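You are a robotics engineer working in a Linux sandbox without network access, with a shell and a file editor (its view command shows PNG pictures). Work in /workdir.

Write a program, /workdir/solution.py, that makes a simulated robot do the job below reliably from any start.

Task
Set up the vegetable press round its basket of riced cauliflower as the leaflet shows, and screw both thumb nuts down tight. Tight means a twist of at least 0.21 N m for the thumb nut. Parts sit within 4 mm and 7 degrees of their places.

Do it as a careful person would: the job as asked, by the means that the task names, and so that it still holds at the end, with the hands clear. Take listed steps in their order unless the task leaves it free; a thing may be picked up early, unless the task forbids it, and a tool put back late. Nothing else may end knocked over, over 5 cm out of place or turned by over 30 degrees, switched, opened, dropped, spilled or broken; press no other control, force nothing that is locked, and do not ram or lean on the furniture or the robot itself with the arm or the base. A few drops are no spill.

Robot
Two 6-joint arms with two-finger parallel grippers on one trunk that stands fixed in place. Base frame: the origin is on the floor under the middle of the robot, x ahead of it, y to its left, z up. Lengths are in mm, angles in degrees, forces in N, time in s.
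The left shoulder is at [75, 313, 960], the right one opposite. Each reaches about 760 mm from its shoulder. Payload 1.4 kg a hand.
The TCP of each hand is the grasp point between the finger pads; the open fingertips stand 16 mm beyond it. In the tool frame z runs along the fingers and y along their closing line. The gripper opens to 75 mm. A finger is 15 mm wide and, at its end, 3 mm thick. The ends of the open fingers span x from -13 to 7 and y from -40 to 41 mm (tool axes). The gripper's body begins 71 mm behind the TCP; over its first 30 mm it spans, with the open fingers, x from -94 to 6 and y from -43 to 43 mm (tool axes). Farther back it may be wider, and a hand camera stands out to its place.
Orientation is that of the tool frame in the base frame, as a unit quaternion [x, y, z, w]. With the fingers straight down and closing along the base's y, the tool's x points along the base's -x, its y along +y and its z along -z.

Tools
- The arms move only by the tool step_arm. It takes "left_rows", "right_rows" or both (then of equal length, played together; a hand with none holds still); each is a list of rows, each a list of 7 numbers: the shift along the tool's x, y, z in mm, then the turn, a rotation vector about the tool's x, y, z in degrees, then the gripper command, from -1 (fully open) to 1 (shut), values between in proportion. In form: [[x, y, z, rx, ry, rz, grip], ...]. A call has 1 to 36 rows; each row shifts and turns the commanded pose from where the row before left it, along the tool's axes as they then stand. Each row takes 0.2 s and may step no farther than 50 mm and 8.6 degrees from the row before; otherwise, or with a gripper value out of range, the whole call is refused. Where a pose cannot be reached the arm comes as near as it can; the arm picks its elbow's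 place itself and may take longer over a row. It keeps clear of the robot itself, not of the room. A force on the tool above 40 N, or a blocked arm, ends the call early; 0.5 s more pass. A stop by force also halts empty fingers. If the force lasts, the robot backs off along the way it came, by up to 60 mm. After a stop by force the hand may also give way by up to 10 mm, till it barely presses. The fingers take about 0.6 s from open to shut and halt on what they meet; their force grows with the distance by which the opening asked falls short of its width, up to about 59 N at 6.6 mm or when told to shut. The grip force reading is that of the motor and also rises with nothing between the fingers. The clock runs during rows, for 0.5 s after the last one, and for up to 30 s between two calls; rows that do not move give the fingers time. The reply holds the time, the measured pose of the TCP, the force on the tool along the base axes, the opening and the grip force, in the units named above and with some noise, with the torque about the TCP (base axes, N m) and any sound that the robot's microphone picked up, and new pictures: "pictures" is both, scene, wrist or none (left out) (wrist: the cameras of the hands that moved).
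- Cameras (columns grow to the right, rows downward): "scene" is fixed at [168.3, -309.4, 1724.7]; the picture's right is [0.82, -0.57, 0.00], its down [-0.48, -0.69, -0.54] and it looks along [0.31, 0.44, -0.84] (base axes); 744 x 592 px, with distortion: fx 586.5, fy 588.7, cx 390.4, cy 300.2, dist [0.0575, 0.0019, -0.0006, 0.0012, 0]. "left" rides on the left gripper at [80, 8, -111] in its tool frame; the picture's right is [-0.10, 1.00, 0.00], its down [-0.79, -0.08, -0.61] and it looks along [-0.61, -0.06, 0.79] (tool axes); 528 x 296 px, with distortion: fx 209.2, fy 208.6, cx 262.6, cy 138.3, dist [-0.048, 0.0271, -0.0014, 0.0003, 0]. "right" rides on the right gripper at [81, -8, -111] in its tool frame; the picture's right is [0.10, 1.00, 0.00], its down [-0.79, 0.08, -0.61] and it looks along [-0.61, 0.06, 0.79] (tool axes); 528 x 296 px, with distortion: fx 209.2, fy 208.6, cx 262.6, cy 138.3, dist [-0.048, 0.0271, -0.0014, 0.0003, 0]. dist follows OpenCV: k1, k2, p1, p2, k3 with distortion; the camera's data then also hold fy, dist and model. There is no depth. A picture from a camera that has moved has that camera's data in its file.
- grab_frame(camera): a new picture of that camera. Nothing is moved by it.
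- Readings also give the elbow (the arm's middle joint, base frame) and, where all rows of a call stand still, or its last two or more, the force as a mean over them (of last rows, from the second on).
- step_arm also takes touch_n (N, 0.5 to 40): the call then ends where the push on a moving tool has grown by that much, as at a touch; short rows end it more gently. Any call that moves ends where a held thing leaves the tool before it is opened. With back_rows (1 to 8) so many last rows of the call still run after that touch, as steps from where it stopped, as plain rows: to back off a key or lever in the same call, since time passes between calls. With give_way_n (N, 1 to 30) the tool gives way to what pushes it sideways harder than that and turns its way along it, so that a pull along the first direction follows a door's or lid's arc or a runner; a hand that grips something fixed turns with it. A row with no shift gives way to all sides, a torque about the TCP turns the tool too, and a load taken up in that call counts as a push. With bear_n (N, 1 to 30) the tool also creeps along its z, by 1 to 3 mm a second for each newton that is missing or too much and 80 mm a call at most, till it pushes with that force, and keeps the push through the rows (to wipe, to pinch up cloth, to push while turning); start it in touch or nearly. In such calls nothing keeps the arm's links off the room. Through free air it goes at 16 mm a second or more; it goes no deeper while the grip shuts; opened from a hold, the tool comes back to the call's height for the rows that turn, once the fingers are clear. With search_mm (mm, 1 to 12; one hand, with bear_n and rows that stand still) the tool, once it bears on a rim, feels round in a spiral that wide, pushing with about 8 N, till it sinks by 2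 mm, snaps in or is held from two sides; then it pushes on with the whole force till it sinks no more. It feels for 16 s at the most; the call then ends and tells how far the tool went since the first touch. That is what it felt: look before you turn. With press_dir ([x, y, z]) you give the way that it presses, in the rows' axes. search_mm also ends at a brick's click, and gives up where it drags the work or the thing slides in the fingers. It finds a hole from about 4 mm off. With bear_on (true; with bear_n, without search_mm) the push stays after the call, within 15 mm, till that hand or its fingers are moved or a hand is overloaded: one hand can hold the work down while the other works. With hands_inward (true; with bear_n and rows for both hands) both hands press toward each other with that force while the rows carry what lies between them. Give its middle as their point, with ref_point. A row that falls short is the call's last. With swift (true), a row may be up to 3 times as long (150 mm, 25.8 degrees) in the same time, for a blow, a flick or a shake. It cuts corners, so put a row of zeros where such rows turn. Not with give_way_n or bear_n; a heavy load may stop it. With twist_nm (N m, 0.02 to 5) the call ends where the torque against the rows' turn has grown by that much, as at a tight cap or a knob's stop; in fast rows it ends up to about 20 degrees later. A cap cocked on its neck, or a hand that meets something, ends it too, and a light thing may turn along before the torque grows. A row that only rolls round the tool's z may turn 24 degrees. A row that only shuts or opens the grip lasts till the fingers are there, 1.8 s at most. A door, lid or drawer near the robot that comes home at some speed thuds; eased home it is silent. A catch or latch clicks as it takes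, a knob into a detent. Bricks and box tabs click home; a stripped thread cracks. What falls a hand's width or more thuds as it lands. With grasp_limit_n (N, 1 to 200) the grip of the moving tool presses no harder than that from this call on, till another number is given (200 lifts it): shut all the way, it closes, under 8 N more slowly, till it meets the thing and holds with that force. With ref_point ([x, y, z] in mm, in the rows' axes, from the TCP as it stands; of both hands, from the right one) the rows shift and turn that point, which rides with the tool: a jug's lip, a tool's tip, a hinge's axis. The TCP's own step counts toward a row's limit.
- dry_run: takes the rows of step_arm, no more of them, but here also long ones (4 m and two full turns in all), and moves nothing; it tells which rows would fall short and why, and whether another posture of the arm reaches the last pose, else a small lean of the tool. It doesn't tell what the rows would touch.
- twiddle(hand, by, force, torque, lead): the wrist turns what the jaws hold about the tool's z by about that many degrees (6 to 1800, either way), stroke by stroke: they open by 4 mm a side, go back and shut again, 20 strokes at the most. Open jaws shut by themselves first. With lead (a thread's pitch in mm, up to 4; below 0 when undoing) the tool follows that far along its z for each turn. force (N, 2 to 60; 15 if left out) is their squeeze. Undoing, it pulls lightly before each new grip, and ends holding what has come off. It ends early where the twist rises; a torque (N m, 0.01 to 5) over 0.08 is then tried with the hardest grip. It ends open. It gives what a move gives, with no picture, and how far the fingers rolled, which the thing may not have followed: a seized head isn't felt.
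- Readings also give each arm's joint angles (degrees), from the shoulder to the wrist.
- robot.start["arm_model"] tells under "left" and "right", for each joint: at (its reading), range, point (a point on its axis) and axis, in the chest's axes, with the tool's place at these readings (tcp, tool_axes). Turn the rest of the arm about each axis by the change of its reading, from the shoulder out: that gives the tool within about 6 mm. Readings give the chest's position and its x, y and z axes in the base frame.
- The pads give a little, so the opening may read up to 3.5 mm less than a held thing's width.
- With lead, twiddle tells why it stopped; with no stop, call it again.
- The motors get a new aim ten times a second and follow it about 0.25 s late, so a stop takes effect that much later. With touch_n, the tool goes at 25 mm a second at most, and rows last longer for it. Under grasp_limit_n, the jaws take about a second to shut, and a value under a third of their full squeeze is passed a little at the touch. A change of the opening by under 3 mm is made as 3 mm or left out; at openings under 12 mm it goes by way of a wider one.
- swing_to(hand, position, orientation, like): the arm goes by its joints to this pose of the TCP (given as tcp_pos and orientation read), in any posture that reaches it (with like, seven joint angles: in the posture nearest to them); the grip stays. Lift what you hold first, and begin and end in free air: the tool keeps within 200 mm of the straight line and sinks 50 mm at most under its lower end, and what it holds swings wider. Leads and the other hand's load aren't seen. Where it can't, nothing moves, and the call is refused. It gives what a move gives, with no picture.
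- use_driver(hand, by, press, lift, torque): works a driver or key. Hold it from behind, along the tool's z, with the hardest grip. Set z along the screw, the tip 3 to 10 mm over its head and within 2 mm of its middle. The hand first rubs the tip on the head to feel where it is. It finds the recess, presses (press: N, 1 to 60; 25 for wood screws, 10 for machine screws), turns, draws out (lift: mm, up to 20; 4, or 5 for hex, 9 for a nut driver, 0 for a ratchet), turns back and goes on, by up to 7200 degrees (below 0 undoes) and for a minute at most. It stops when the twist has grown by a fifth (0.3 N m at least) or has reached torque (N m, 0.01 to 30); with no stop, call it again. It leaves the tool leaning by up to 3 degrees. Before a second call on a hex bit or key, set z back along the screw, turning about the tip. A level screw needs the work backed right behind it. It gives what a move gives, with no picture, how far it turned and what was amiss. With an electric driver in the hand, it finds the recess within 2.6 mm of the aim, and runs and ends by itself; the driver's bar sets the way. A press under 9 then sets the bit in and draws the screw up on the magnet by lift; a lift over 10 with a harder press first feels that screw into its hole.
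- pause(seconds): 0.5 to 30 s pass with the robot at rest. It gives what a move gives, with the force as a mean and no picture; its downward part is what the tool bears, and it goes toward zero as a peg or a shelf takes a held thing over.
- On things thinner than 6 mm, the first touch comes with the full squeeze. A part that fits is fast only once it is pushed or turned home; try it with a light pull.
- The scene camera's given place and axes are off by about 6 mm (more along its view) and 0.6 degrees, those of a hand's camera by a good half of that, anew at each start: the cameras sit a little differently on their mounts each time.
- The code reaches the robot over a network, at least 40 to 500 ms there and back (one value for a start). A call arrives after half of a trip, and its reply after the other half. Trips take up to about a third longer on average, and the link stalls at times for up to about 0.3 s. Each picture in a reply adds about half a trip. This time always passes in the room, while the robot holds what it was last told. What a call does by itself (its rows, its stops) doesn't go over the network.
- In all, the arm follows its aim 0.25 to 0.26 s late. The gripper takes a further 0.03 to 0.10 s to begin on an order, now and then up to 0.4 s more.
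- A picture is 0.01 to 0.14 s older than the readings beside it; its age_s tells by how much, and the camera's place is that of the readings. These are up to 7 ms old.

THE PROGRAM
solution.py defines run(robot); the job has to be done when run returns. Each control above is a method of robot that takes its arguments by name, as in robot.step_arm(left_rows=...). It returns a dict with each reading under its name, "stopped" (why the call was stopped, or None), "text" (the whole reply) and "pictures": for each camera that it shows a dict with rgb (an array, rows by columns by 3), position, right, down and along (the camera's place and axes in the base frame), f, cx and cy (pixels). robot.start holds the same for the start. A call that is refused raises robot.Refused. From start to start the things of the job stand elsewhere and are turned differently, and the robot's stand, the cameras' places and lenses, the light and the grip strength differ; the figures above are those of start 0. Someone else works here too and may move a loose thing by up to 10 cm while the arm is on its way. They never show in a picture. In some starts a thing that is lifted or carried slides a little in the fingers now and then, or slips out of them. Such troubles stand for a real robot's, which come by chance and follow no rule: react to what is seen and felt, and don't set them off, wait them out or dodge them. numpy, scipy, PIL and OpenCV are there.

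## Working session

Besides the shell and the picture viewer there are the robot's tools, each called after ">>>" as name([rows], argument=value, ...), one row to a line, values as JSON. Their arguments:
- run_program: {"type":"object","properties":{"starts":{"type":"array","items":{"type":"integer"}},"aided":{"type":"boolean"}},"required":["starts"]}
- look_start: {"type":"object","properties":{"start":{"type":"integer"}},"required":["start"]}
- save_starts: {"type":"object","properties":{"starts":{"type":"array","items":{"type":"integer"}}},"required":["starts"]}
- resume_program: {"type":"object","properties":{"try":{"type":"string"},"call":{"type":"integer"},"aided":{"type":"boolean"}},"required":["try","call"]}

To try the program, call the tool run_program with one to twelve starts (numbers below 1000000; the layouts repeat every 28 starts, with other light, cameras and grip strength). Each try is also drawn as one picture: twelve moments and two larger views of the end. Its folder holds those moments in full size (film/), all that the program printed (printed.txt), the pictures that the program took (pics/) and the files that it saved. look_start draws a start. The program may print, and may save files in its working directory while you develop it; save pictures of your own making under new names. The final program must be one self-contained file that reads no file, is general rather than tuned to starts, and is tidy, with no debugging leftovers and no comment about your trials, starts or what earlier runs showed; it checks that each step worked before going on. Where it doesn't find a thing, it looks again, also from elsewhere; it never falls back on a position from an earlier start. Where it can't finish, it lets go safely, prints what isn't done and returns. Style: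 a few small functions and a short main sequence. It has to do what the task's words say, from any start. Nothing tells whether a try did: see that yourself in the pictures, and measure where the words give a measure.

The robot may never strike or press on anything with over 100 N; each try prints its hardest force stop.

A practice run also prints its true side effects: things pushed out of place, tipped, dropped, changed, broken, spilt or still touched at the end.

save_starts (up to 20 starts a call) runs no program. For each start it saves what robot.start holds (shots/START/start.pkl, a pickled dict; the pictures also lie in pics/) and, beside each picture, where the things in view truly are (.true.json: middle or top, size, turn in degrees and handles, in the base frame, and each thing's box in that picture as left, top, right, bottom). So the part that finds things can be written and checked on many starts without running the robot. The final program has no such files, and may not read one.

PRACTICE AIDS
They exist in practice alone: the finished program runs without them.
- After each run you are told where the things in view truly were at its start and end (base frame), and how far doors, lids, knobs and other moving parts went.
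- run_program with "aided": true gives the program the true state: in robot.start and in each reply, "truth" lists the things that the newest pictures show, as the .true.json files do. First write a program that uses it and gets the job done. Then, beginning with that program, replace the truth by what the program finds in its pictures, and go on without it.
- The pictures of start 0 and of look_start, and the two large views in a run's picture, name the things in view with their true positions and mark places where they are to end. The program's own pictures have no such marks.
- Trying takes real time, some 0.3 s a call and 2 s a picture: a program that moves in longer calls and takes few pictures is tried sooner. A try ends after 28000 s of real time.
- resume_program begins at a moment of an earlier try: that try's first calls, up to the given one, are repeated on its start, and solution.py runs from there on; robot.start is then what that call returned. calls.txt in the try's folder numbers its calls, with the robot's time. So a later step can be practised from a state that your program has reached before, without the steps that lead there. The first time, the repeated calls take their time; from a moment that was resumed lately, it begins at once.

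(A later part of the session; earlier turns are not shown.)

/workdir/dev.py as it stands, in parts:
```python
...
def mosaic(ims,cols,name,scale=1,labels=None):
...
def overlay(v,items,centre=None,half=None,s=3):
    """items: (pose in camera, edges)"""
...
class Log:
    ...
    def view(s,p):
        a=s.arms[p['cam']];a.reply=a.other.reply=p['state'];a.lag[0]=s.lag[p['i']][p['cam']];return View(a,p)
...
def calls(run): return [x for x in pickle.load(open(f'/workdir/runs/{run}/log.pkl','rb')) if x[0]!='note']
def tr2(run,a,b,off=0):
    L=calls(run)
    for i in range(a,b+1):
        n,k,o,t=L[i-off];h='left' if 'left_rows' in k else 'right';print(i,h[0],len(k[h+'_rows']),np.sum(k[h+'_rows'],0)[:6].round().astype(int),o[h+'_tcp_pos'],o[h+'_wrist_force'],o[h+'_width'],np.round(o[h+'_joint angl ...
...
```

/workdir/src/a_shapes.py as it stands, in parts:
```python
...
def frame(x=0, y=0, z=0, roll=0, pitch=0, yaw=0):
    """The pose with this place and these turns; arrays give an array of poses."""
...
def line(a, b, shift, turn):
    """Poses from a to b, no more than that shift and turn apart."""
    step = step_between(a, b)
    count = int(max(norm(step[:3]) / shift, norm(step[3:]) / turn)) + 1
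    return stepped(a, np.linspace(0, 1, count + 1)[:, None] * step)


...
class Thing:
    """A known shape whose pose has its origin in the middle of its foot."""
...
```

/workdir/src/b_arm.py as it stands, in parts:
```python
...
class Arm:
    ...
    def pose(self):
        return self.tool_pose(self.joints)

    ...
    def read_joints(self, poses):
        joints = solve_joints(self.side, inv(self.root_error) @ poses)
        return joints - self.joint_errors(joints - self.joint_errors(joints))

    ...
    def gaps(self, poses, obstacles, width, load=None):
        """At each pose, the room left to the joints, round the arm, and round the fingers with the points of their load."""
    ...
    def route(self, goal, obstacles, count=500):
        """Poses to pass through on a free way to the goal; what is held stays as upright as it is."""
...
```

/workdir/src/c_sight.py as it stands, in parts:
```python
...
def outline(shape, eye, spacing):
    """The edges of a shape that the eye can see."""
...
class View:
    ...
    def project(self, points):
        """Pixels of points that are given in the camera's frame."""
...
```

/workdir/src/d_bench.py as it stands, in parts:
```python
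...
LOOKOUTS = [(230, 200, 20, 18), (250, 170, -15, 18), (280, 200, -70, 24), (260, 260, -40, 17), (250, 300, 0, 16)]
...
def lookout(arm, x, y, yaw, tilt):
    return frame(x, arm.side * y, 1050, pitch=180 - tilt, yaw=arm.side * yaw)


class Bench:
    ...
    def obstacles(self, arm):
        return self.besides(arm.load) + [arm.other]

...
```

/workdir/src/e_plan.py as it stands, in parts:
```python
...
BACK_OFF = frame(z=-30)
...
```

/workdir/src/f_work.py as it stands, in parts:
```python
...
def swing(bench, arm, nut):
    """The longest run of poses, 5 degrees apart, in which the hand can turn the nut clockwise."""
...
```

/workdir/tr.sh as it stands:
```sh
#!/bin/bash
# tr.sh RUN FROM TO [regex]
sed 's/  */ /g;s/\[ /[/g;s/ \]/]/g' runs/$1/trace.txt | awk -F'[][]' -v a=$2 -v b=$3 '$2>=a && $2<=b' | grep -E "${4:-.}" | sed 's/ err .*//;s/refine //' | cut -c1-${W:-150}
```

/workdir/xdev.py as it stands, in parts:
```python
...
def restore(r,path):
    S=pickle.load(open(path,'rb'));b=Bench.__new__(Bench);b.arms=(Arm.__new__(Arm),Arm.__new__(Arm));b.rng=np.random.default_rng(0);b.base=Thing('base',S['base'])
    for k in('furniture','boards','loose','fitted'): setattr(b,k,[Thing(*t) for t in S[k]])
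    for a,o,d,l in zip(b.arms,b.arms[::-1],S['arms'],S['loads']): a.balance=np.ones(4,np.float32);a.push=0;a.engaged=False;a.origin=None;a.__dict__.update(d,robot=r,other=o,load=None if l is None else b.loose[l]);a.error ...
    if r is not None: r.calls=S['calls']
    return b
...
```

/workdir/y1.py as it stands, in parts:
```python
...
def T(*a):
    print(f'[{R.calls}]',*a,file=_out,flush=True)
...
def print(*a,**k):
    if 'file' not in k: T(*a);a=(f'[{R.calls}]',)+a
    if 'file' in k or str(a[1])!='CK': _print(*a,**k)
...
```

>>> run_program(starts=[224,244,249,251,274,241,247,236])

```text
start 224: the program ran to its end; ended at 1489 s after 976 calls; force stops 0; side effects: none; picture: runs/033_start224/film.png
truly, at the start (base frame, mm): press base middle [419.0, 266.0, 857.0], turned -178.0 degrees; drip pan middle [541.0, 580.0, 760.0], turned -84.0 degrees; drain grid middle [330.0, 568.0, 760.0], turned 170.0 degrees; press basket middle [657.0, -50.0, 785.0], turned 66.0 degrees; press plate middle [466.0, -72.0, 765.0], turned -84.0 degrees; pusher block middle [349.0, 434.0, 778.0], turned 94.0 degrees; cross bar middle [545.0, -212.0, 756.0], turned -150.0 degrees; spring middle [631.0, 459.0, 766.0], turned 106.0 degrees; spring collar middle [542.0, 427.0, 752.0], turned -12.0 degrees; spring middle [655.0, 66.0, 766.0], turned 79.0 degrees; spring collar middle [531.0, 71.0, 750.0], turned -5.0 degrees; thumb nut middle [448.0, 414.0, 758.0], turned -84.0 degrees; thumb nut middle [376.0, 60.0, 754.0], turned 141.0 degrees; parts board middle [467.0, 517.0, 751.0], turned -84.0 degrees; parts board middle [531.0, -70.0, 751.0], turned -84.0 degrees
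truly, at the end (base frame, mm): press base middle [419.0, 266.0, 857.0], turned -178.0 degrees; drip pan middle [419.0, 265.0, 782.0], turned -36.0 degrees; drain grid middle [420.0, 265.0, 785.0], turned -156.0 degrees; press basket middle [421.0, 265.0, 816.0], turned 158.0 degrees; press plate middle [420.0, 266.0, 846.0], turned -108.0 degrees; pusher block middle [420.0, 266.0, 869.0], turned 47.0 degrees; cross bar middle [420.0, 266.0, 908.0], turned 2.0 degrees; spring middle [325.0, 264.0, 934.0], turned 81.0 degrees; spring collar middle [325.0, 263.0, 957.0], turned -6.0 degrees; spring middle [514.0, 269.0, 935.0], turned 69.0 degrees; spring collar middle [515.0, 269.0, 957.0], turned -108.0 degrees; thumb nut middle [324.0, 263.0, 972.0], turned 63.0 degrees; thumb nut middle [514.0, 269.0, 972.0], turned 33.0 degrees; parts board middle [467.0, 517.0, 751.0], turned -84.0 degrees
[975] done

start 244: the program ran to its end; ended at 1788 s after 1009 calls; force stops 0; side effects: none; picture: runs/033_start244/film.png
truly, at the start (base frame, mm): press base middle [350.0, 100.0, 857.0], turned -153.0 degrees; drip pan middle [441.0, 448.0, 760.0], turned -90.0 degrees; drain grid middle [276.0, 448.0, 760.0], turned -90.0 degrees; press basket middle [625.0, -139.0, 777.0], turned -177.0 degrees; press plate middle [295.0, -192.0, 765.0], turned -90.0 degrees; pusher block middle [241.0, 334.0, 778.0], turned -39.0 degrees; cross bar middle [359.0, -297.0, 757.0], turned 0.0 degrees; spring middle [447.0, 304.0, 766.0], turned -125.0 degrees; spring collar middle [406.0, 293.0, 752.0], turned -90.0 degrees; spring middle [545.0, -60.0, 748.0], turned -168.0 degrees; spring collar middle [316.0, -53.0, 749.0], turned 96.0 degrees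; thumb nut middle [244.0, 270.0, 758.0], turned 177.0 degrees; thumb nut middle [242.0, -92.0, 758.0], turned 103.0 degrees; parts board middle [361.0, 393.0, 751.0], turned -90.0 degrees; parts board middle [360.0, -197.0, 751.0], turned -90.0 degrees; press leaflet middle [634.0, 428.0, 873.0], turned -89.0 degrees
truly, at the end (base frame, mm): press base middle [350.0, 100.0, 857.0], turned -153.0 degrees; drip pan middle [351.0, 100.0, 782.0], turned -18.0 degrees; drain grid middle [350.0, 100.0, 785.0], turned -172.0 degrees; press basket middle [349.0, 100.0, 816.0], turned -118.0 degrees; press plate middle [350.0, 101.0, 846.0], turned -92.0 degrees; pusher block middle [350.0, 101.0, 869.0], turned 161.0 degrees; cross bar middle [351.0, 100.0, 908.0], turned 27.0 degrees; spring middle [436.0, 143.0, 935.0], turned 180.0 degrees; spring collar middle [266.0, 57.0, 957.0], turned -128.0 degrees; spring middle [266.0, 58.0, 934.0], turned 124.0 degrees; spring collar middle [435.0, 143.0, 957.0], turned 67.0 degrees; thumb nut middle [435.0, 143.0, 972.0], turned 68.0 degrees; thumb nut middle [265.0, 58.0, 972.0], turned 173.0 degrees; parts board middle [361.0, 393.0, 751.0], turned -90.0 degrees; parts board middle [360.0, -197.0, 751.0], turned -90.0 degrees
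[282] Trying again: the cross bar is no longer where it was.
[1008] done

start 249: the program ran to its end; ended at 1211 s after 732 calls; force stops 0; side effects: none; picture: runs/033_start249/film.png
truly, at the start (base frame, mm): press base middle [433.0, 54.0, 857.0], turned -94.0 degrees; drip pan middle [531.0, 410.0, 760.0], turned -96.0 degrees; drain grid middle [353.0, 511.0, 760.0], turned 18.0 degrees; press basket middle [495.0, -237.0, 785.0], turned -122.0 degrees; press plate middle [318.0, -211.0, 765.0], turned -96.0 degrees; pusher block middle [306.0, 372.0, 778.0], turned -87.0 degrees; cross bar middle [331.0, -361.0, 756.0], turned 162.0 degrees; spring middle [616.0, 284.0, 748.0], turned -5.0 degrees; spring collar middle [494.0, 257.0, 752.0], turned 118.0 degrees; spring middle [580.0, -112.0, 758.0], turned 27.0 degrees; spring collar middle [302.0, -85.0, 752.0], turned -63.0 degrees; thumb nut middle [400.0, 223.0, 754.0], turned -28.0 degrees; thumb nut middle [247.0, -106.0, 758.0], turned 74.0 degrees; parts board middle [382.0, -223.0, 751.0], turned -96.0 degrees; parts board middle [445.0, 364.0, 751.0], turned -96.0 degrees
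truly, at the end (base frame, mm): press base middle [433.0, 54.0, 857.0], turned -94.0 degrees; drip pan middle [434.0, 53.0, 782.0], turned 73.0 degrees; drain grid middle [433.0, 54.0, 786.0], turned -49.0 degrees; press basket middle [433.0, 54.0, 817.0], turned -44.0 degrees; press plate middle [433.0, 52.0, 847.0], turned 169.0 degrees; pusher block middle [433.0, 52.0, 870.0], turned 162.0 degrees; cross bar middle [433.0, 54.0, 909.0], turned -94.0 degrees; spring middle [441.0, 148.0, 936.0], turned 94.0 degrees; spring collar middle [426.0, -41.0, 958.0], turned 92.0 degrees; spring middle [426.0, -41.0, 936.0], turned 34.0 degrees; spring collar middle [439.0, 148.0, 958.0], turned 20.0 degrees; thumb nut middle [440.0, 148.0, 980.0], turned -22.0 degrees; thumb nut middle [426.0, -41.0, 974.0], turned 3.0 degrees; parts board middle [382.0, -223.0, 751.0], turned -96.0 degrees; parts board middle [444.0, 364.0, 751.0], turned -96.0 degrees
[277] Trying again: the cross bar is no longer where it was.
[591] Trying again: the thumb nut does not sit in the fingers as it should.
[732] Trying again: no free way for the left arm.
[732] Trying again: no free way for the left arm.
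[732] Trying again: no free way for the left arm.
[732] Trying again: no free way for the left arm.
[732] Not done: the thumb nut does not get into its place.

start 251: the program ran to its end; ended at 177 s after 73 calls; force stops 0; side effects: none; picture: runs/033_start251/film.png
truly, at the start (base frame, mm): press base middle [402.0, 58.0, 857.0], turned -85.0 degrees; drip pan middle [451.0, 418.0, 760.0], turned -87.0 degrees; drain grid middle [256.0, 501.0, 759.0], turned -122.0 degrees; press basket middle [562.0, -211.0, 785.0], turned 117.0 degrees; press plate middle [344.0, -229.0, 765.0], turned -87.0 degrees; pusher block middle [259.0, 352.0, 778.0], turned -35.0 degrees; cross bar middle [439.0, -328.0, 757.0], turned 4.0 degrees; spring middle [533.0, 288.0, 766.0], turned 67.0 degrees; spring collar middle [425.0, 261.0, 752.0], turned -87.0 degrees; spring middle [518.0, -124.0, 766.0], turned -87.0 degrees; spring collar middle [248.0, -94.0, 749.0], turned -65.0 degrees; thumb nut middle [252.0, 198.0, 754.0], turned -15.0 degrees; thumb nut middle [319.0, -135.0, 758.0], turned -69.0 degrees; parts board middle [410.0, -230.0, 751.0], turned -87.0 degrees; parts board middle [375.0, 359.0, 751.0], turned -87.0 degrees; press leaflet middle [672.0, 368.0, 873.0], turned -85.0 degrees
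truly, at the end (base frame, mm): press base middle [402.0, 58.0, 857.0], turned -85.0 degrees; drip pan middle [451.0, 418.0, 760.0], turned -87.0 degrees; drain grid middle [256.0, 501.0, 759.0], turned -122.0 degrees; press basket middle [562.0, -211.0, 785.0], turned 117.0 degrees; press plate middle [344.0, -229.0, 765.0], turned -87.0 degrees; pusher block middle [259.0, 352.0, 778.0], turned -35.0 degrees; cross bar middle [439.0, -328.0, 757.0], turned 4.0 degrees; spring middle [533.0, 288.0, 766.0], turned 67.0 degrees; spring collar middle [425.0, 261.0, 752.0], turned -87.0 degrees; spring middle [518.0, -124.0, 766.0], turned -87.0 degrees; spring collar middle [248.0, -94.0, 749.0], turned -65.0 degrees; thumb nut middle [252.0, 198.0, 754.0], turned -15.0 degrees; parts board middle [410.0, -230.0, 751.0], turned -87.0 degrees; parts board middle [375.0, 359.0, 751.0], turned -87.0 degrees
[73] Trying again: no free way for the right arm.
[73] Trying again: no free way for the right arm.
[73] Trying again: no free way for the right arm.
[73] Trying again: no free way for the right arm.
[73] Trying again: no free way for the right arm.
[73] Trying again: no free way for the right arm.
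[73] Trying again: no free way for the right arm.
[73] Trying again: no free way for the right arm.
[73] Trying again: no free way for the right arm.
[73] Trying again: no free way for the right arm.
[73] Trying again: no free way for the right arm.
[73] Trying again: no free way for the right arm.
[73] Not done: the drip pan does not get into its place.

start 274: the program ran to its end; ended at 1969 s after 1063 calls; force stops 0; side effects: none; picture: runs/033_start274/film.png
truly, at the start (base frame, mm): press base middle [376.0, 152.0, 857.0], turned -87.0 degrees; drip pan middle [413.0, 510.0, 760.0], turned -85.0 degrees; drain grid middle [249.0, 495.0, 760.0], turned -85.0 degrees; press basket middle [537.0, -92.0, 785.0], turned -147.0 degrees; press plate middle [327.0, -141.0, 765.0], turned -85.0 degrees; pusher block middle [238.0, 343.0, 778.0], turned -85.0 degrees; cross bar middle [445.0, -239.0, 757.0], turned -163.0 degrees; spring middle [453.0, 303.0, 748.0], turned -177.0 degrees; spring collar middle [392.0, 353.0, 752.0], turned -85.0 degrees; spring middle [524.0, 36.0, 758.0], turned 106.0 degrees; spring collar middle [428.0, -36.0, 752.0], turned -85.0 degrees; thumb nut middle [174.0, 322.0, 754.0], turned 5.0 degrees; thumb nut middle [247.0, -32.0, 758.0], turned -24.0 degrees; parts board middle [392.0, -140.0, 751.0], turned -85.0 degrees
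truly, at the end (base frame, mm): press base middle [376.0, 152.0, 857.0], turned -87.0 degrees; drip pan middle [375.0, 151.0, 782.0], turned 85.0 degrees; drain grid middle [376.0, 153.0, 785.0], turned -151.0 degrees; press basket middle [376.0, 153.0, 816.0], turned -127.0 degrees; press plate middle [377.0, 152.0, 846.0], turned -14.0 degrees; pusher block middle [376.0, 151.0, 869.0], turned -134.0 degrees; cross bar middle [376.0, 152.0, 908.0], turned -87.0 degrees; spring middle [382.0, 58.0, 934.0], turned 133.0 degrees; spring collar middle [371.0, 247.0, 957.0], turned -98.0 degrees; spring middle [372.0, 247.0, 935.0], turned -174.0 degrees; spring collar middle [382.0, 58.0, 957.0], turned -145.0 degrees; thumb nut middle [370.0, 247.0, 972.0], turned 117.0 degrees; thumb nut middle [381.0, 57.0, 972.0], turned 37.0 degrees; parts board middle [339.0, 448.0, 751.0], turned -85.0 degrees; parts board middle [392.0, -140.0, 751.0], turned -85.0 degrees
[411] Trying again: no free way for the left arm.
[432] Trying again: the spring is no longer where it was.
[440] Trying again: the spring is no longer where it was.
[468] Trying again: the spring does not sit in the fingers as it should.
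[1062] done

start 241: the program ran to its end; ended at 4343 s after 2124 calls; force stops 0; side effects: none; picture: runs/033_start241/film.png
truly, at the start (base frame, mm): press base middle [500.0, 121.0, 857.0], turned 159.0 degrees; drip pan middle [616.0, 442.0, 760.0], turned -96.0 degrees; drain grid middle [409.0, 486.0, 760.0], turned 157.0 degrees; press basket middle [627.0, -231.0, 785.0], turned 168.0 degrees; press plate middle [418.0, -179.0, 765.0], turned -99.0 degrees; pusher block middle [411.0, 314.0, 778.0], turned -96.0 degrees; cross bar middle [431.0, -344.0, 755.0], turned -41.0 degrees; spring middle [667.0, 309.0, 766.0], turned -113.0 degrees; spring collar middle [578.0, 263.0, 752.0], turned 108.0 degrees; spring middle [577.0, -123.0, 766.0], turned 99.0 degrees; spring collar middle [424.0, -82.0, 752.0], turned 127.0 degrees; thumb nut middle [497.0, 254.0, 754.0], turned -9.0 degrees; thumb nut middle [317.0, -44.0, 750.0], turned -121.0 degrees; parts board middle [481.0, -194.0, 751.0], turned -99.0 degrees; parts board middle [531.0, 396.0, 751.0], turned -96.0 degrees
truly, at the end (base frame, mm): press base middle [500.0, 121.0, 857.0], turned 159.0 degrees; drip pan middle [500.0, 120.0, 782.0], turned -78.0 degrees; drain grid middle [501.0, 121.0, 786.0], turned 146.0 degrees; press basket middle [501.0, 122.0, 817.0], turned -5.0 degrees; press plate middle [500.0, 122.0, 847.0], turned -14.0 degrees; pusher block middle [500.0, 123.0, 870.0], turned 127.0 degrees; cross bar middle [500.0, 120.0, 910.0], turned -21.0 degrees; spring middle [412.0, 153.0, 941.0], turned -125.0 degrees; spring collar middle [590.0, 87.0, 955.0], turned -81.0 degrees; spring middle [590.0, 87.0, 933.0], turned 22.0 degrees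; spring collar middle [562.0, 115.0, 921.0], turned -44.0 degrees; thumb nut middle [497.0, 254.0, 754.0], turned -9.0 degrees; thumb nut middle [317.0, -44.0, 750.0], turned -121.0 degrees; parts board middle [482.0, -194.0, 751.0], turned -99.0 degrees; parts board middle [531.0, 396.0, 751.0], turned -96.0 degrees
[186] Trying again: the fingers have not got hold of the basket.
[420] Trying again: the spring does not sit in the fingers as it should.
[682] Trying again: the collar is not to be found.
[761] Trying again: the collar is not to be found.
[839] Trying again: the collar is not to be found.
[856] Trying again: the collar is no longer where it was.
[936] Trying again: the collar is not to be found.
[1014] Trying again: the collar is not to be found.
[1273] Trying again: the collar is not to be found.
[1349] Trying again: the collar is not to be found.
[1427] Trying again: the collar is not to be found.
[1505] Trying again: the collar is not to be found.
[1582] Trying again: the collar is not to be found.
[1660] Trying again: the collar is not to be found.
[1739] Trying again: the collar is not to be found.
[1815] Trying again: the collar is not to be found.
[1893] Trying again: the collar is not to be found.
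[1969] Trying again: the collar is not to be found.
[2046] Trying again: the collar is not to be found.
[2123] Trying again: the collar is not to be found.
[2123] Not done: the collar does not get into its place.

start 247: the program ran to its end; ended at 1565 s after 1040 calls; force stops 0; side effects: none; picture: runs/033_start247/film.png
truly, at the start (base frame, mm): press base middle [466.0, 148.0, 857.0], turned -176.0 degrees; drip pan middle [585.0, 457.0, 760.0], turned -94.0 degrees; drain grid middle [374.0, 452.0, 760.0], turned -107.0 degrees; press basket middle [551.0, -182.0, 785.0], turned -94.0 degrees; press plate middle [401.0, -173.0, 765.0], turned -94.0 degrees; pusher block middle [356.0, 323.0, 778.0], turned 69.0 degrees; cross bar middle [473.0, -295.0, 757.0], turned 170.0 degrees; spring middle [597.0, 329.0, 766.0], turned -166.0 degrees; spring collar middle [541.0, 305.0, 752.0], turned -94.0 degrees; spring middle [670.0, -241.0, 758.0], turned -31.0 degrees; spring collar middle [517.0, -84.0, 752.0], turned -94.0 degrees; thumb nut middle [453.0, 303.0, 758.0], turned 108.0 degrees; thumb nut middle [348.0, -17.0, 756.0], turned -3.0 degrees; parts board middle [465.0, -182.0, 751.0], turned -94.0 degrees; parts board middle [502.0, 407.0, 751.0], turned -94.0 degrees
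truly, at the end (base frame, mm): press base middle [466.0, 148.0, 857.0], turned -176.0 degrees; drip pan middle [465.0, 147.0, 782.0], turned -41.0 degrees; drain grid middle [466.0, 148.0, 785.0], turned -47.0 degrees; press basket middle [466.0, 148.0, 816.0], turned -96.0 degrees; press plate middle [465.0, 148.0, 846.0], turned 20.0 degrees; pusher block middle [465.0, 148.0, 869.0], turned 55.0 degrees; cross bar middle [467.0, 147.0, 908.0], turned -176.0 degrees; spring middle [561.0, 155.0, 935.0], turned -143.0 degrees; spring collar middle [561.0, 155.0, 957.0], turned -82.0 degrees; spring middle [371.0, 141.0, 934.0], turned -22.0 degrees; spring collar middle [372.0, 140.0, 957.0], turned -145.0 degrees; thumb nut middle [371.0, 141.0, 972.0], turned -97.0 degrees; thumb nut middle [561.0, 154.0, 972.0], turned -59.0 degrees; parts board middle [465.0, -182.0, 751.0], turned -94.0 degrees; parts board middle [502.0, 407.0, 751.0], turned -94.0 degrees
[1039] done

start 236: the program ran to its end; ended at 1738 s after 969 calls; force stops 0; side effects: none; picture: runs/033_start236/film.png
truly, at the start (base frame, mm): press base middle [339.0, -4.0, 857.0], turned 173.0 degrees; drip pan middle [429.0, 366.0, 760.0], turned -90.0 degrees; drain grid middle [226.0, 453.0, 759.0], turned 65.0 degrees; press basket middle [613.0, -231.0, 777.0], turned 119.0 degrees; press plate middle [289.0, -280.0, 765.0], turned -89.0 degrees; pusher block middle [239.0, 217.0, 778.0], turned -90.0 degrees; cross bar middle [311.0, -449.0, 755.0], turned -30.0 degrees; spring middle [522.0, 233.0, 758.0], turned 25.0 degrees; spring collar middle [413.0, 202.0, 752.0], turned -110.0 degrees; spring middle [463.0, -314.0, 766.0], turned -93.0 degrees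; spring collar middle [408.0, -136.0, 748.0], turned 115.0 degrees; thumb nut middle [319.0, 211.0, 758.0], turned -90.0 degrees; thumb nut middle [246.0, -167.0, 758.0], turned 102.0 degrees; parts board middle [354.0, -284.0, 751.0], turned -89.0 degrees; parts board middle [349.0, 311.0, 751.0], turned -90.0 degrees; press leaflet middle [650.0, 271.0, 873.0], turned -89.0 degrees
truly, at the end (base frame, mm): press base middle [339.0, -4.0, 857.0], turned 173.0 degrees; drip pan middle [339.0, -3.0, 782.0], turned -73.0 degrees; drain grid middle [338.0, -4.0, 785.0], turned -46.0 degrees; press basket middle [338.0, -5.0, 816.0], turned 62.0 degrees; press plate middle [338.0, -5.0, 846.0], turned 56.0 degrees; pusher block middle [337.0, -4.0, 869.0], turned 15.0 degrees; cross bar middle [339.0, -5.0, 908.0], turned -7.0 degrees; spring middle [433.0, -16.0, 935.0], turned -5.0 degrees; spring collar middle [246.0, 7.0, 957.0], turned 149.0 degrees; spring middle [245.0, 7.0, 934.0], turned 18.0 degrees; spring collar middle [434.0, -15.0, 957.0], turned 46.0 degrees; thumb nut middle [245.0, 7.0, 972.0], turned 112.0 degrees; thumb nut middle [433.0, -15.0, 972.0], turned 32.0 degrees; parts board middle [349.0, 311.0, 751.0], turned -90.0 degrees; parts board middle [354.0, -284.0, 751.0], turned -89.0 degrees; press leaflet middle [650.0, 271.0, 873.0], turned -89.0 degrees
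[968] done
```

```bash
cd /workdir; cat o0.txt | cut -c1-200; cat >> dev.py <<'E'
def bench_at(run,call):
    """bench from the last checkpoint before the call, arms at that call's readings"""
    ck=max((p for p in glob.glob(f'/workdir/runs/{run}/ck/*') if int(os.path.basename(p)[:-4])<=call),key=lambda p:int(os.path.basename(p)[:-4]))
    b=restore(None,ck);o=calls(run)[call][2]
    for a in b.arms: a.reply=o;a.opening=a.width
    return b
def show_calls(run,cs,name='a',s=1,cols=3):
    g=Log(run);C=[x for x in g.L if x[0]!='note'];cs=[c for c in cs if C[c][2].get('pictures')]
    mosaic([list(C[c][2]['pictures'].values())[0]['rgb'] for c in cs],cols,name,s,[f"{c} {list(C[c][2]['pictures'])[0]}" for c in cs])
E
python3 - <<'E'
from dev import *
for run,c,k in (('033_start251',73,1),('033_start249',732,0),('033_start274',411,0)):
    b=bench_at(run,c);a=b.arms[k];tr2(run,c-3,c)
    aside = np.clip((a.side * b.base.pose[1, 3] - 80) / 3, 0, 60);goal = a.root @ frame(yaw=a.side * aside) @ inv(a.root) @ lookout(a, *LOOKOUTS[-1])
    print(a.pose[:3,3],a.joints,a.other.pose[:3,3],a.gaps(np.array([a.pose,goal]),b.obstacles(a),a.width))
    P=line(a.pose,goal,10,3);print(a.gaps(P,b.obstacles(a),a.width)[::3].T.round())
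    for n in (500,2000):
        try: t=time.time();print(len(a.route(goal,b.obstacles(a),n)),time.time()-t)
        except Failed: print('fail',time.time()-t)
E
```

```text
 0 bas:l55/2.3, bar:r10/4.0,l30/0.9, 11s
 1 15s
 2 13s
 3 bar:r0/5.0,l50/2.0, 14s
 4 15s
 5 col39:l-60/4.3, nut59:r-75/3.3, 34s
 6 15s
 7 bar:r45/3.1, col26:l-55/3.1, nut85:l95/2.5, 14s
 8 15s
 9 68s
10 bar:r-10/4.2,l20/0.9, 85s
11 67s
12 69s
13 29s
14 bar:r10/4.4,l35/1.2, 28s
15 bar:r0/3.9,l30/0.9, spr89:r-55/2.9, 28s
16 pan:l45/4.3, bar:r-15/5.1,r25/1.6, spr:r40/2.7, 16s
17 bar:r5/5.6,l50/2.5, 12s
18 bar:r20/4.8,l35/1.1, spr110:l105/2.6, nut83:l-80/3.8, 22s
19 15s
20 16s
21 15s
22 17s
23 bar:r0/4.1,l35/1.1, 17s
24 bar:r-5/4.4,l35/1.2, nut95:l-70/3.7, 19s
25 bar:r0/4.0,r35/0.9, spr93:l-50/2.3, 16s
26 17s
27 18s
70 r 10 [-198   51  323  -12   -8  -69] [501.5, -101.7, 830.7] [-3.3, -1.4, 0.1] 74.9 [ 26  39   0  88  31  86 -47] 
71 r 1 [0 0 0 0 0 0] [502.0, -100.5, 830.9] [-1.3, -0.8, -0.2] 74.9 [ 26  39   0  88  30  85 -47] 
72 r 20 [-10   3  15  63  11  96] [516.9, -84.0, 820.5] [-2.8, -2.9, 0.5] 74.9 [ 33  65   0  43  72 128  74] 
73 r 1 [0 0 0 0 0 0] [517.0, -84.1, 820.6] [-2.8, -1.9, 0.2] 74.9 [ 33  65   0  43  72 128  74] 
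[517.1  -94.45 818.37] [ 33.16  66.21  43.24  71.4  128.02  74.43] [ 250.94  299.87 1049.67] [[ 67.42  28.53  31.02]
 [ 58.27  66.95 160.59]]
[[ 67. 154. 188. 211. 225. 231. 231. 224. 211. 193. 171. 144. 115.  82.]
 [ 29.   6.  -8.  20.  41.  53.  70.  73.  75.  75.  74.  72.  70.  68.]
 [ 31.  41.  49.  59.  53.  56.  69.  88. 112. 139. 166. 162. 162. 165.]]
fail 1.558588981628418
3 2.348827838897705
729 r 11 [ -1 -31  18 -36 -10 -74] [439.4, -68.4, 1035.3] [-3.5, -0.8, -2.3] 74.8 [ 27  28   0  59  76  65 -75] 
730 r 1 [0 0 0 0 0 0] [439.3, -68.4, 1035.4] [-2.2, -0.7, -0.7] 74.8 [ 27  28   0  59  76  65 -75] 
731 r 14 [ 223   12 -131   34   19   96] [265.6, -301.7, 1050.9] [1.7, -0.1, 1.1] 74.8 [  0 -18   0 103  78  90  -2] 
732 l 1 [0 0 0 0 0 0] [268.4, 297.0, 1054.3] [-0.3, -0.9, 0.4] 44.0 [  1 -20   0 104  76  90  -1] 
[ 250.03  298.27 1049.69] [  0.97 -19.71 103.95  76.23  89.91  -1.47] [ 251.52 -298.89 1049.88] [[ 70.61  66.94 160.47]
 [ 70.18  66.95 160.59]]
[[ 71.]
 [ 67.]
 [160.]]
1 0.012388467788696289
1 0.013280391693115234
408 l 1 [ 3 -2 -2  1  0  1] [454.5, 296.5, 758.6] [0.9, 0.0, -0.3] 29.2 [  1  46   0  92  49 106  96] 
409 l 1 [ 0  3 -1  0  0  0] [452.1, 295.7, 757.7] [3.3, 0.0, -0.9] 29.2 [  1  46   0  93  49 106  96] 
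410 l 1 [0 0 0 0 0 0] [451.6, 295.2, 757.5] [0.8, 1.0, 1.3] 16.0 [  1  46   0  92  49 106  96] 
411 l 4 [ -9  -3 -36   1   0   0] [451.0, 295.1, 784.9] [-0.2, 0.4, -1.1] 16.0 [  1  43   0  91  54 106  96] 
[458.7  292.21 786.7 ] [  1.22  43.52  90.96  53.69 105.94  95.73] [ 252.2  -298.11 1047.5 ] [[133.63  27.39  11.99]
 [ 38.78  66.95 147.64]]
[[134. 176. 219. 220. 216. 207. 193. 176. 154. 129. 102.  72.  39.]
 [ 27.   6. -14.  -1.  -3.  30.  40.  61.  74.  72.  70.  68.  67.]
 [ 12.  30.  21.  27.  25.  37.  53.  69.  90. 113. 139. 148. 148.]]
2 0.19997882843017578
2 0.20526814460754395
```

```bash
cd /workdir && python3 - <<'E'
from dev import *
b=bench_at('033_start249',732);a=b.arms[0];nut=max([t for t in b.fitted if t.name=='thumb nut'],key=lambda t:t.pose[1,3])
way=swing(b,a,nut);goal=way[len(way)//2-1]@BACK_OFF;print(len(way),a.read_joints(goal),a.gaps(np.array([goal,way[len(way)//2-1]]),b.obstacles(a),a.width))
P=line(a.pose,goal,10,3);print(a.gaps(P,b.obstacles(a),a.width)[::2].T.round())
E
./tr.sh 033_start241 400 690 | cut -c1-130 | head -90
```

```text
42 [22.55 38.38 41.96 90.09 89.72  0.13] [[-12.57  57.81  20.53]
 [ 41.01  59.43   6.21]]
[[ 71.  76.  80.  82.  82.  80.  76.  69.  60.  46.  29.   4.]
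 [ 67.  70.  72.  74.  75.  75.  74.  73.  70.  68.  64.  60.]
 [160. 168. 151. 136. 119. 101.  84.  66.  51.  37.  26.  21.]]
[410] width 16.7 [0.9 0. -0.]
[414] align 0.34 [0.37 0.23] d [-1.2 1. 3.1] [-0.2 3.7 -0.] lean 3.5
[417] align 0.3 [0.3 0.25] d [-1.6 1.2 2.7] [-0.4 6.3 0.] lean 6.1
[420] align 0.3 [0.3 0.24] d [-2. 1.6 2.6] [-0.5 8.7 0.] lean 8.5
[420] Trying again: the spring does not sit in the fingers as it should.
[429] lower put_down 7.3 left -3.8 2 calls [-3.9 -2.2 -3.8] [443.5 434.4 744.1]
[437] inspect 0.46 [0.48 0.39] d [-1.6 3.1 1.] [0.5 -1. 0.1] lean 0.9
[437] spot spring 2 2500 0.64 [442. 437. 767.] 1
[437] inspect 0.45 [0.47 0.39] d [-0.5 0.4 -3.] [-0.4 0.6 0.] lean 0.4
[437] take spring left tilt 50 [442. 438. 764.] 0
[440] take 0.4 [0.49 0.32 0.32] d [-0.6 0.6 -0.6] [-0.3 0.1 0.] lean 0.7
[448] width 17.1 [0.9 0. 0.1]
[452] align 0.47 [0.35 0.5] d [1.3 -0. -2.3] [-1. 0.3 0.] lean 1.1
[455] align 0.44 [0.34 0.45] d [-0.9 0.9 0.1] [-0.5 0.8 -0.] lean 1.3
[459] lower feel_in 12.0 left 0.1 2 calls [0.5 -0.3 0.1] [594.5 80.3 966.2]
[470] lower set_in 48.1 left -2.0 11 calls [2.7 -0.4 -2.] [597.3 79.9 916.1]
[477] sits_at 0.4 [0.42 0.34] d [-0.3 1.2 -3.1] [0.3 1. 0.] lean 1.0
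[481] inspect 0.44 [0.41 0.43] d [1.5 0.8 -0.4] [0.3 1.1 0.] lean 0.9
[481] spot spring 2 2500 0.63 [674. 302. 765.] 3
[481] inspect 0.43 [0.4 0.43] d [-0.4 -0.1 0.2] [1.1 -1. 0.] lean 2.3
[481] take spring left tilt 40 [674. 302. 766.] 2
[484] take 0.36 [0.32 0.36 0.34] d [-0.1 -1.3 -0.7] [0.1 -1.2 0.] lean 1.2
[500] width 17.1 [4.5 0. 0.9]
[504] align 0.38 [0.27 0.4] d [-3.9 2.2 2.7] [0.9 4.2 -0.] lean 4.3
[508] align 0.43 [0.38 0.41] d [-1. 0.6 1.1] [-0.4 2.9 0.] lean 2.7
[513] align 0.43 [0.36 0.42] d [-0.1 0.8 -0.8] [-0.2 2.9 0.] lean 3.0
[519] align 0.41 [0.32 0.41] d [0.6 0.5 -0.7] [-0.3 -2.7 0.] lean 2.5
[522] align 0.41 [0.34 0.39] d [0. -0.2 0.] [-0.1 -1.1 0.] lean 1.0
[530] lower feel_in 12.7 left -0.3 6 calls [0.3 0.1 -0.3] [417.1 150.3 965.7]
[542] lower set_in 47.7 left 1.0 12 calls [1. -0.6 1.] [418.3 149.6 919.]
[549] sits_at 0.49 [0.52 0.41] d [0.8 -0.3 -1.] [0.3 0.8 0.] lean 0.9
[549] CK 549 spring
[549] == collar
[554] inspect 0.66 [0.71 0.54] d [-0.2 0.5 -0.4] [0.2 2.1 -0.] lean 2.1
[554] spot collar 2 2500 1.04 [427. -86. 752.] 2
[554] inspect 0.67 [0.72 0.53] d [-0.2 0.2 0.2] [-1. 0.3 -0.] lean 2.3
[554] take collar left tilt 45 [427. -86. 752.] 2
[558] take 0.53 [0.54 0.48 0.44] d [-0.9 -0.3 -0.7] [-0.7 -0.2 -0.] lean 2.2
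[565] width 21.1 [-0.2 0. -0.5]
[569] align 0.34 [0.15 0.43] d [7. -4.7 -2.4] [0.8 11.1 -0.] lean 11.3
[573] align 0.26 [0. 0.45] d [0.8 -1.1 0.4] [0.1 0.8 -0.] lean 1.0
[587] lower feel_in 10.7 left 2.6 5 calls [0.8 -0.3 2.8] [594.6 80.1 969.]
[592] lower set_in 18.6 left 14.9 4 calls [0.2 -0.4 15.4] [594.9 79.7 969.1]
[599] sits_at 0.19 [0.15 0.19] d [1.9 -0.8 -12.8] [-0.6 -0.3 -0.] lean 0.7
[603] sits_at 0.13 [0.11 0.14] d [0. 2.6 -8.7] [0.8 0.3 0.] lean 0.9
[607] inspect 0.17 [0.14 0.17] d [1. -1. -8.9] [1.1 -0.2 -0.] lean 1.9
[607] spot collar 2 2500 -0.08 [598. 171. 775.] 71
[613] spot collar 3 13952 0.15 [414. 258. 749.] 32
[617] inspect 0.08 [0.03 0.13] d [0.2 -0.6 -1.7] [-0.2 0. -0.] lean 31.7
[617] spot collar 2 2500 0.1 [486. 257. 757.] 105
[617] spot collar 3 13890 0.11 [610. -116. 758.] 88
[622] inspect 0.12 [0.07 0.15] d [4.1 -2.6 1.5] [1.3 -0.4 0.] lean 87.7
[622] spot collar 2 2500 0.11 [608. -124. 758.] 87
[664] spot collar 20 13952 0.29 [571. 251. 760.] 115
[669] inspect 0.07 [-0.05 0.18] d [2.7 2.6 5.3] [-0.2 1. 0.] lean 115.6
[669] spot collar 2 2500 0.16 [638. 279. 760.] 91
[669] spot collar 20 13897 0.15 [639. 281. 759.] 89
[673] inspect 0.1 [0.11 0.08] d [-5.5 -7.5 2.1] [-0.7 1.3 -0.] lean 90.8
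[673] spot collar 2 2500 0.1 [635. 280. 757.] 91
[673] spot collar 20 13843 0.14 [611. -122. 758.] 92
[678] inspect 0.12 [0.11 0.12] d [-2.8 0.2 0.4] [0.7 0.6 0.] lean 93.1
[678] spot collar 2 2500 0.14 [607. -123. 759.] 92
[678] spot collar 20 13790 0.14 [314. -199. 755.] 60
[682] inspect 0.3 [0.06 0.48] d [0.6 -2.6 -3.5] [2.5 -3.5 0.] lean 56.0
[682] spot collar 2 2500 0.15 [301. -267. 751.] 45
[682] Trying again: the collar is not to be found.
[686] inspect 0.11 [0.23 -0.03] d [3.6 -3.4 -0.8] [0.2 -2.9 0.] lean 48.3
[686] spot collar 2 2500 0.09 [313. -241. 758.] 88
```

```bash
cd /workdir && cat >> dev.py <<'E'
def shots_between(run,a,z,name='a',size=220,cols=6,r=35,tags=None):
    g=Log(run);P={p['i']:p for p in g.P};C=np.cumsum([x[0]!='note' for x in g.L])-1;ims=[];labs=[]
    for n,k,o,t in g.L:
        if n=='note' and 'items' in k and a<=C[k['call']]<=z and (not tags or k['shot'] in tags):
            v=g.view(P[k['call']]);T=[Thing(*x) for x in k['items']];q=T[0].middle;half=int(max(r,T[0].size*1.3)*209/max(q[2],60))
            ims.append(overlay(v,[(t.pose,outline(t.shape,inv(t.pose)[:3,3],2+t.radius/40)) for t in T],v.project(q[None])[0].clip(-99,600),half,size/2/half));labs.append(f"{C[k['call']]} {k['shot']}")
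    if name: mosaic(ims,cols,name,1,labs)
    return ims,labs
def many(L,cols=6,**k):
    R=[shots_between(*x,name=None,**k) for x in L];mosaic(sum([r[0] for r in R],[]),cols,'a',1,sum([r[1] for r in R],[]))
E
python3 -c "
from dev import *
tr2('033_start241',573,594);many([('033_start241',566,600),('033_start241',411,420),('033_start249',575,591),('033_start274',455,468)])"
```

```text
573 r 1 [0 0 0 0 0 0] [469.0, 19.6, 1094.0] [-3.2, -1.5, -1.4] 75.0 [ 33  34   0  42  62  71 -10] 
574 r 10 [ 290 -170 -161   34   22   41] [257.2, -300.0, 1052.4] [0.8, 0.6, 0.4] 75.0 [  0 -21   0 104  78  89  -2] 
575 l 1 [-1  2  2  0 -2  0] [581.4, 102.4, 977.7] [1.9, 0.0, 0.2] 21.1 [ 16  30   0  79  21  71 -13] 
576 l 1 [ 3  3 -1  0  1  0] [581.3, 103.3, 977.0] [3.3, -0.7, -0.5] 21.1 [ 16  30   0  79  21  71 -13] 
577 l 1 [-2  1 -1  0  0 -1] [581.8, 104.0, 977.3] [0.3, 0.5, -0.6] 21.1 [ 16  30   0  79  21  71 -13] 
578 l 1 [ 1 -2  0  0  0  1] [581.5, 104.1, 977.2] [0.7, -0.9, -0.9] 21.1 [ 16  30   0  79  21  71 -13] 
579 l 1 [-1  0  1  0  0 -1] [581.2, 103.2, 977.1] [-1.2, -0.1, -2.5] 21.1 [ 16  30   0  79  21  71 -13] 
580 l 1 [-1 -2  0  0  0  0] [581.5, 103.3, 977.2] [1.1, 0.0, 0.5] 21.1 [ 16  30   0  79  21  71 -13] 
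581 l 1 [ 1  1 -1  0  0  1] [581.8, 104.0, 977.3] [0.4, 0.3, -0.7] 21.1 [ 16  30   0  79  21  71 -13] 
582 l 1 [ 0  0  0  0  0 -1] [581.5, 103.8, 977.3] [0.3, -1.0, -0.3] 21.1 [ 16  30   0  79  21  71 -13] 
583 l 3 [11  0  9  0  0  0] [581.6, 103.3, 973.4] [0.7, 0.0, 0.2] 21.1 [ 16  30   0  80  20  71 -13] 
584 l 3 [4 0 3 0 0 1] [580.6, 102.6, 969.6] [-1.0, 0.7, 1.4] 21.1 [ 16  30   0  81  19  71 -13] 
585 l 3 [5 1 4 0 0 0] [582.3, 102.5, 969.0] [-1.5, 0.5, 0.6] 21.1 [ 16  30   0  82  17  71 -13] 
586 l 2 [24 -3  3  1  5 -2] [581.8, 102.4, 968.5] [-0.7, -0.3, 2.5] 21.1 [ 16  30   0  82  18  71 -13] 
587 l 1 [-29   2 -10  -1  -5   2] [582.1, 102.5, 969.2] [-0.6, -0.4, 0.2] 21.1 [ 16  30   0  82  18  71 -13] 
588 l 1 [-17   0 -14   0  -1   1] [578.2, 103.5, 972.8] [-2.0, 0.2, -1.0] 21.1 [ 16  30   0  80  21  71 -13] 
589 l 4 [22  0 19  0  1 -1] [581.1, 102.5, 969.1] [-0.2, 0.4, 0.3] 21.1 [ 16  30   0  81  19  71 -13] 
590 l 4 [3 0 2 0 0 0] [584.0, 101.8, 968.7] [0.2, -0.2, 2.5] 21.1 [ 16  30   0  82  17  71 -13] 
591 l 2 [23 -1  2  0  5 -2] [582.9, 102.6, 968.2] [-0.6, 0.6, 2.2] 21.1 [ 16  30   0  82  18  71 -13] 
592 l 1 [-30   1 -10   0  -5   2] [582.8, 103.3, 969.3] [2.2, -0.8, 0.1] 21.1 [ 16  30   0  81  18  71 -13] 
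593 l 1 [0 0 0 0 0 0] [582.5, 102.7, 969.1] [0.3, 0.1, -0.4] 34.2 [ 16  30   0  81  18  71 -13] 
594 l 3 [ -1  -1 -38   0  -1   0] [563.5, 118.2, 988.9] [3.1, -0.8, -0.3] 34.2 [ 15  24   0  86  18  70 -14] 
```

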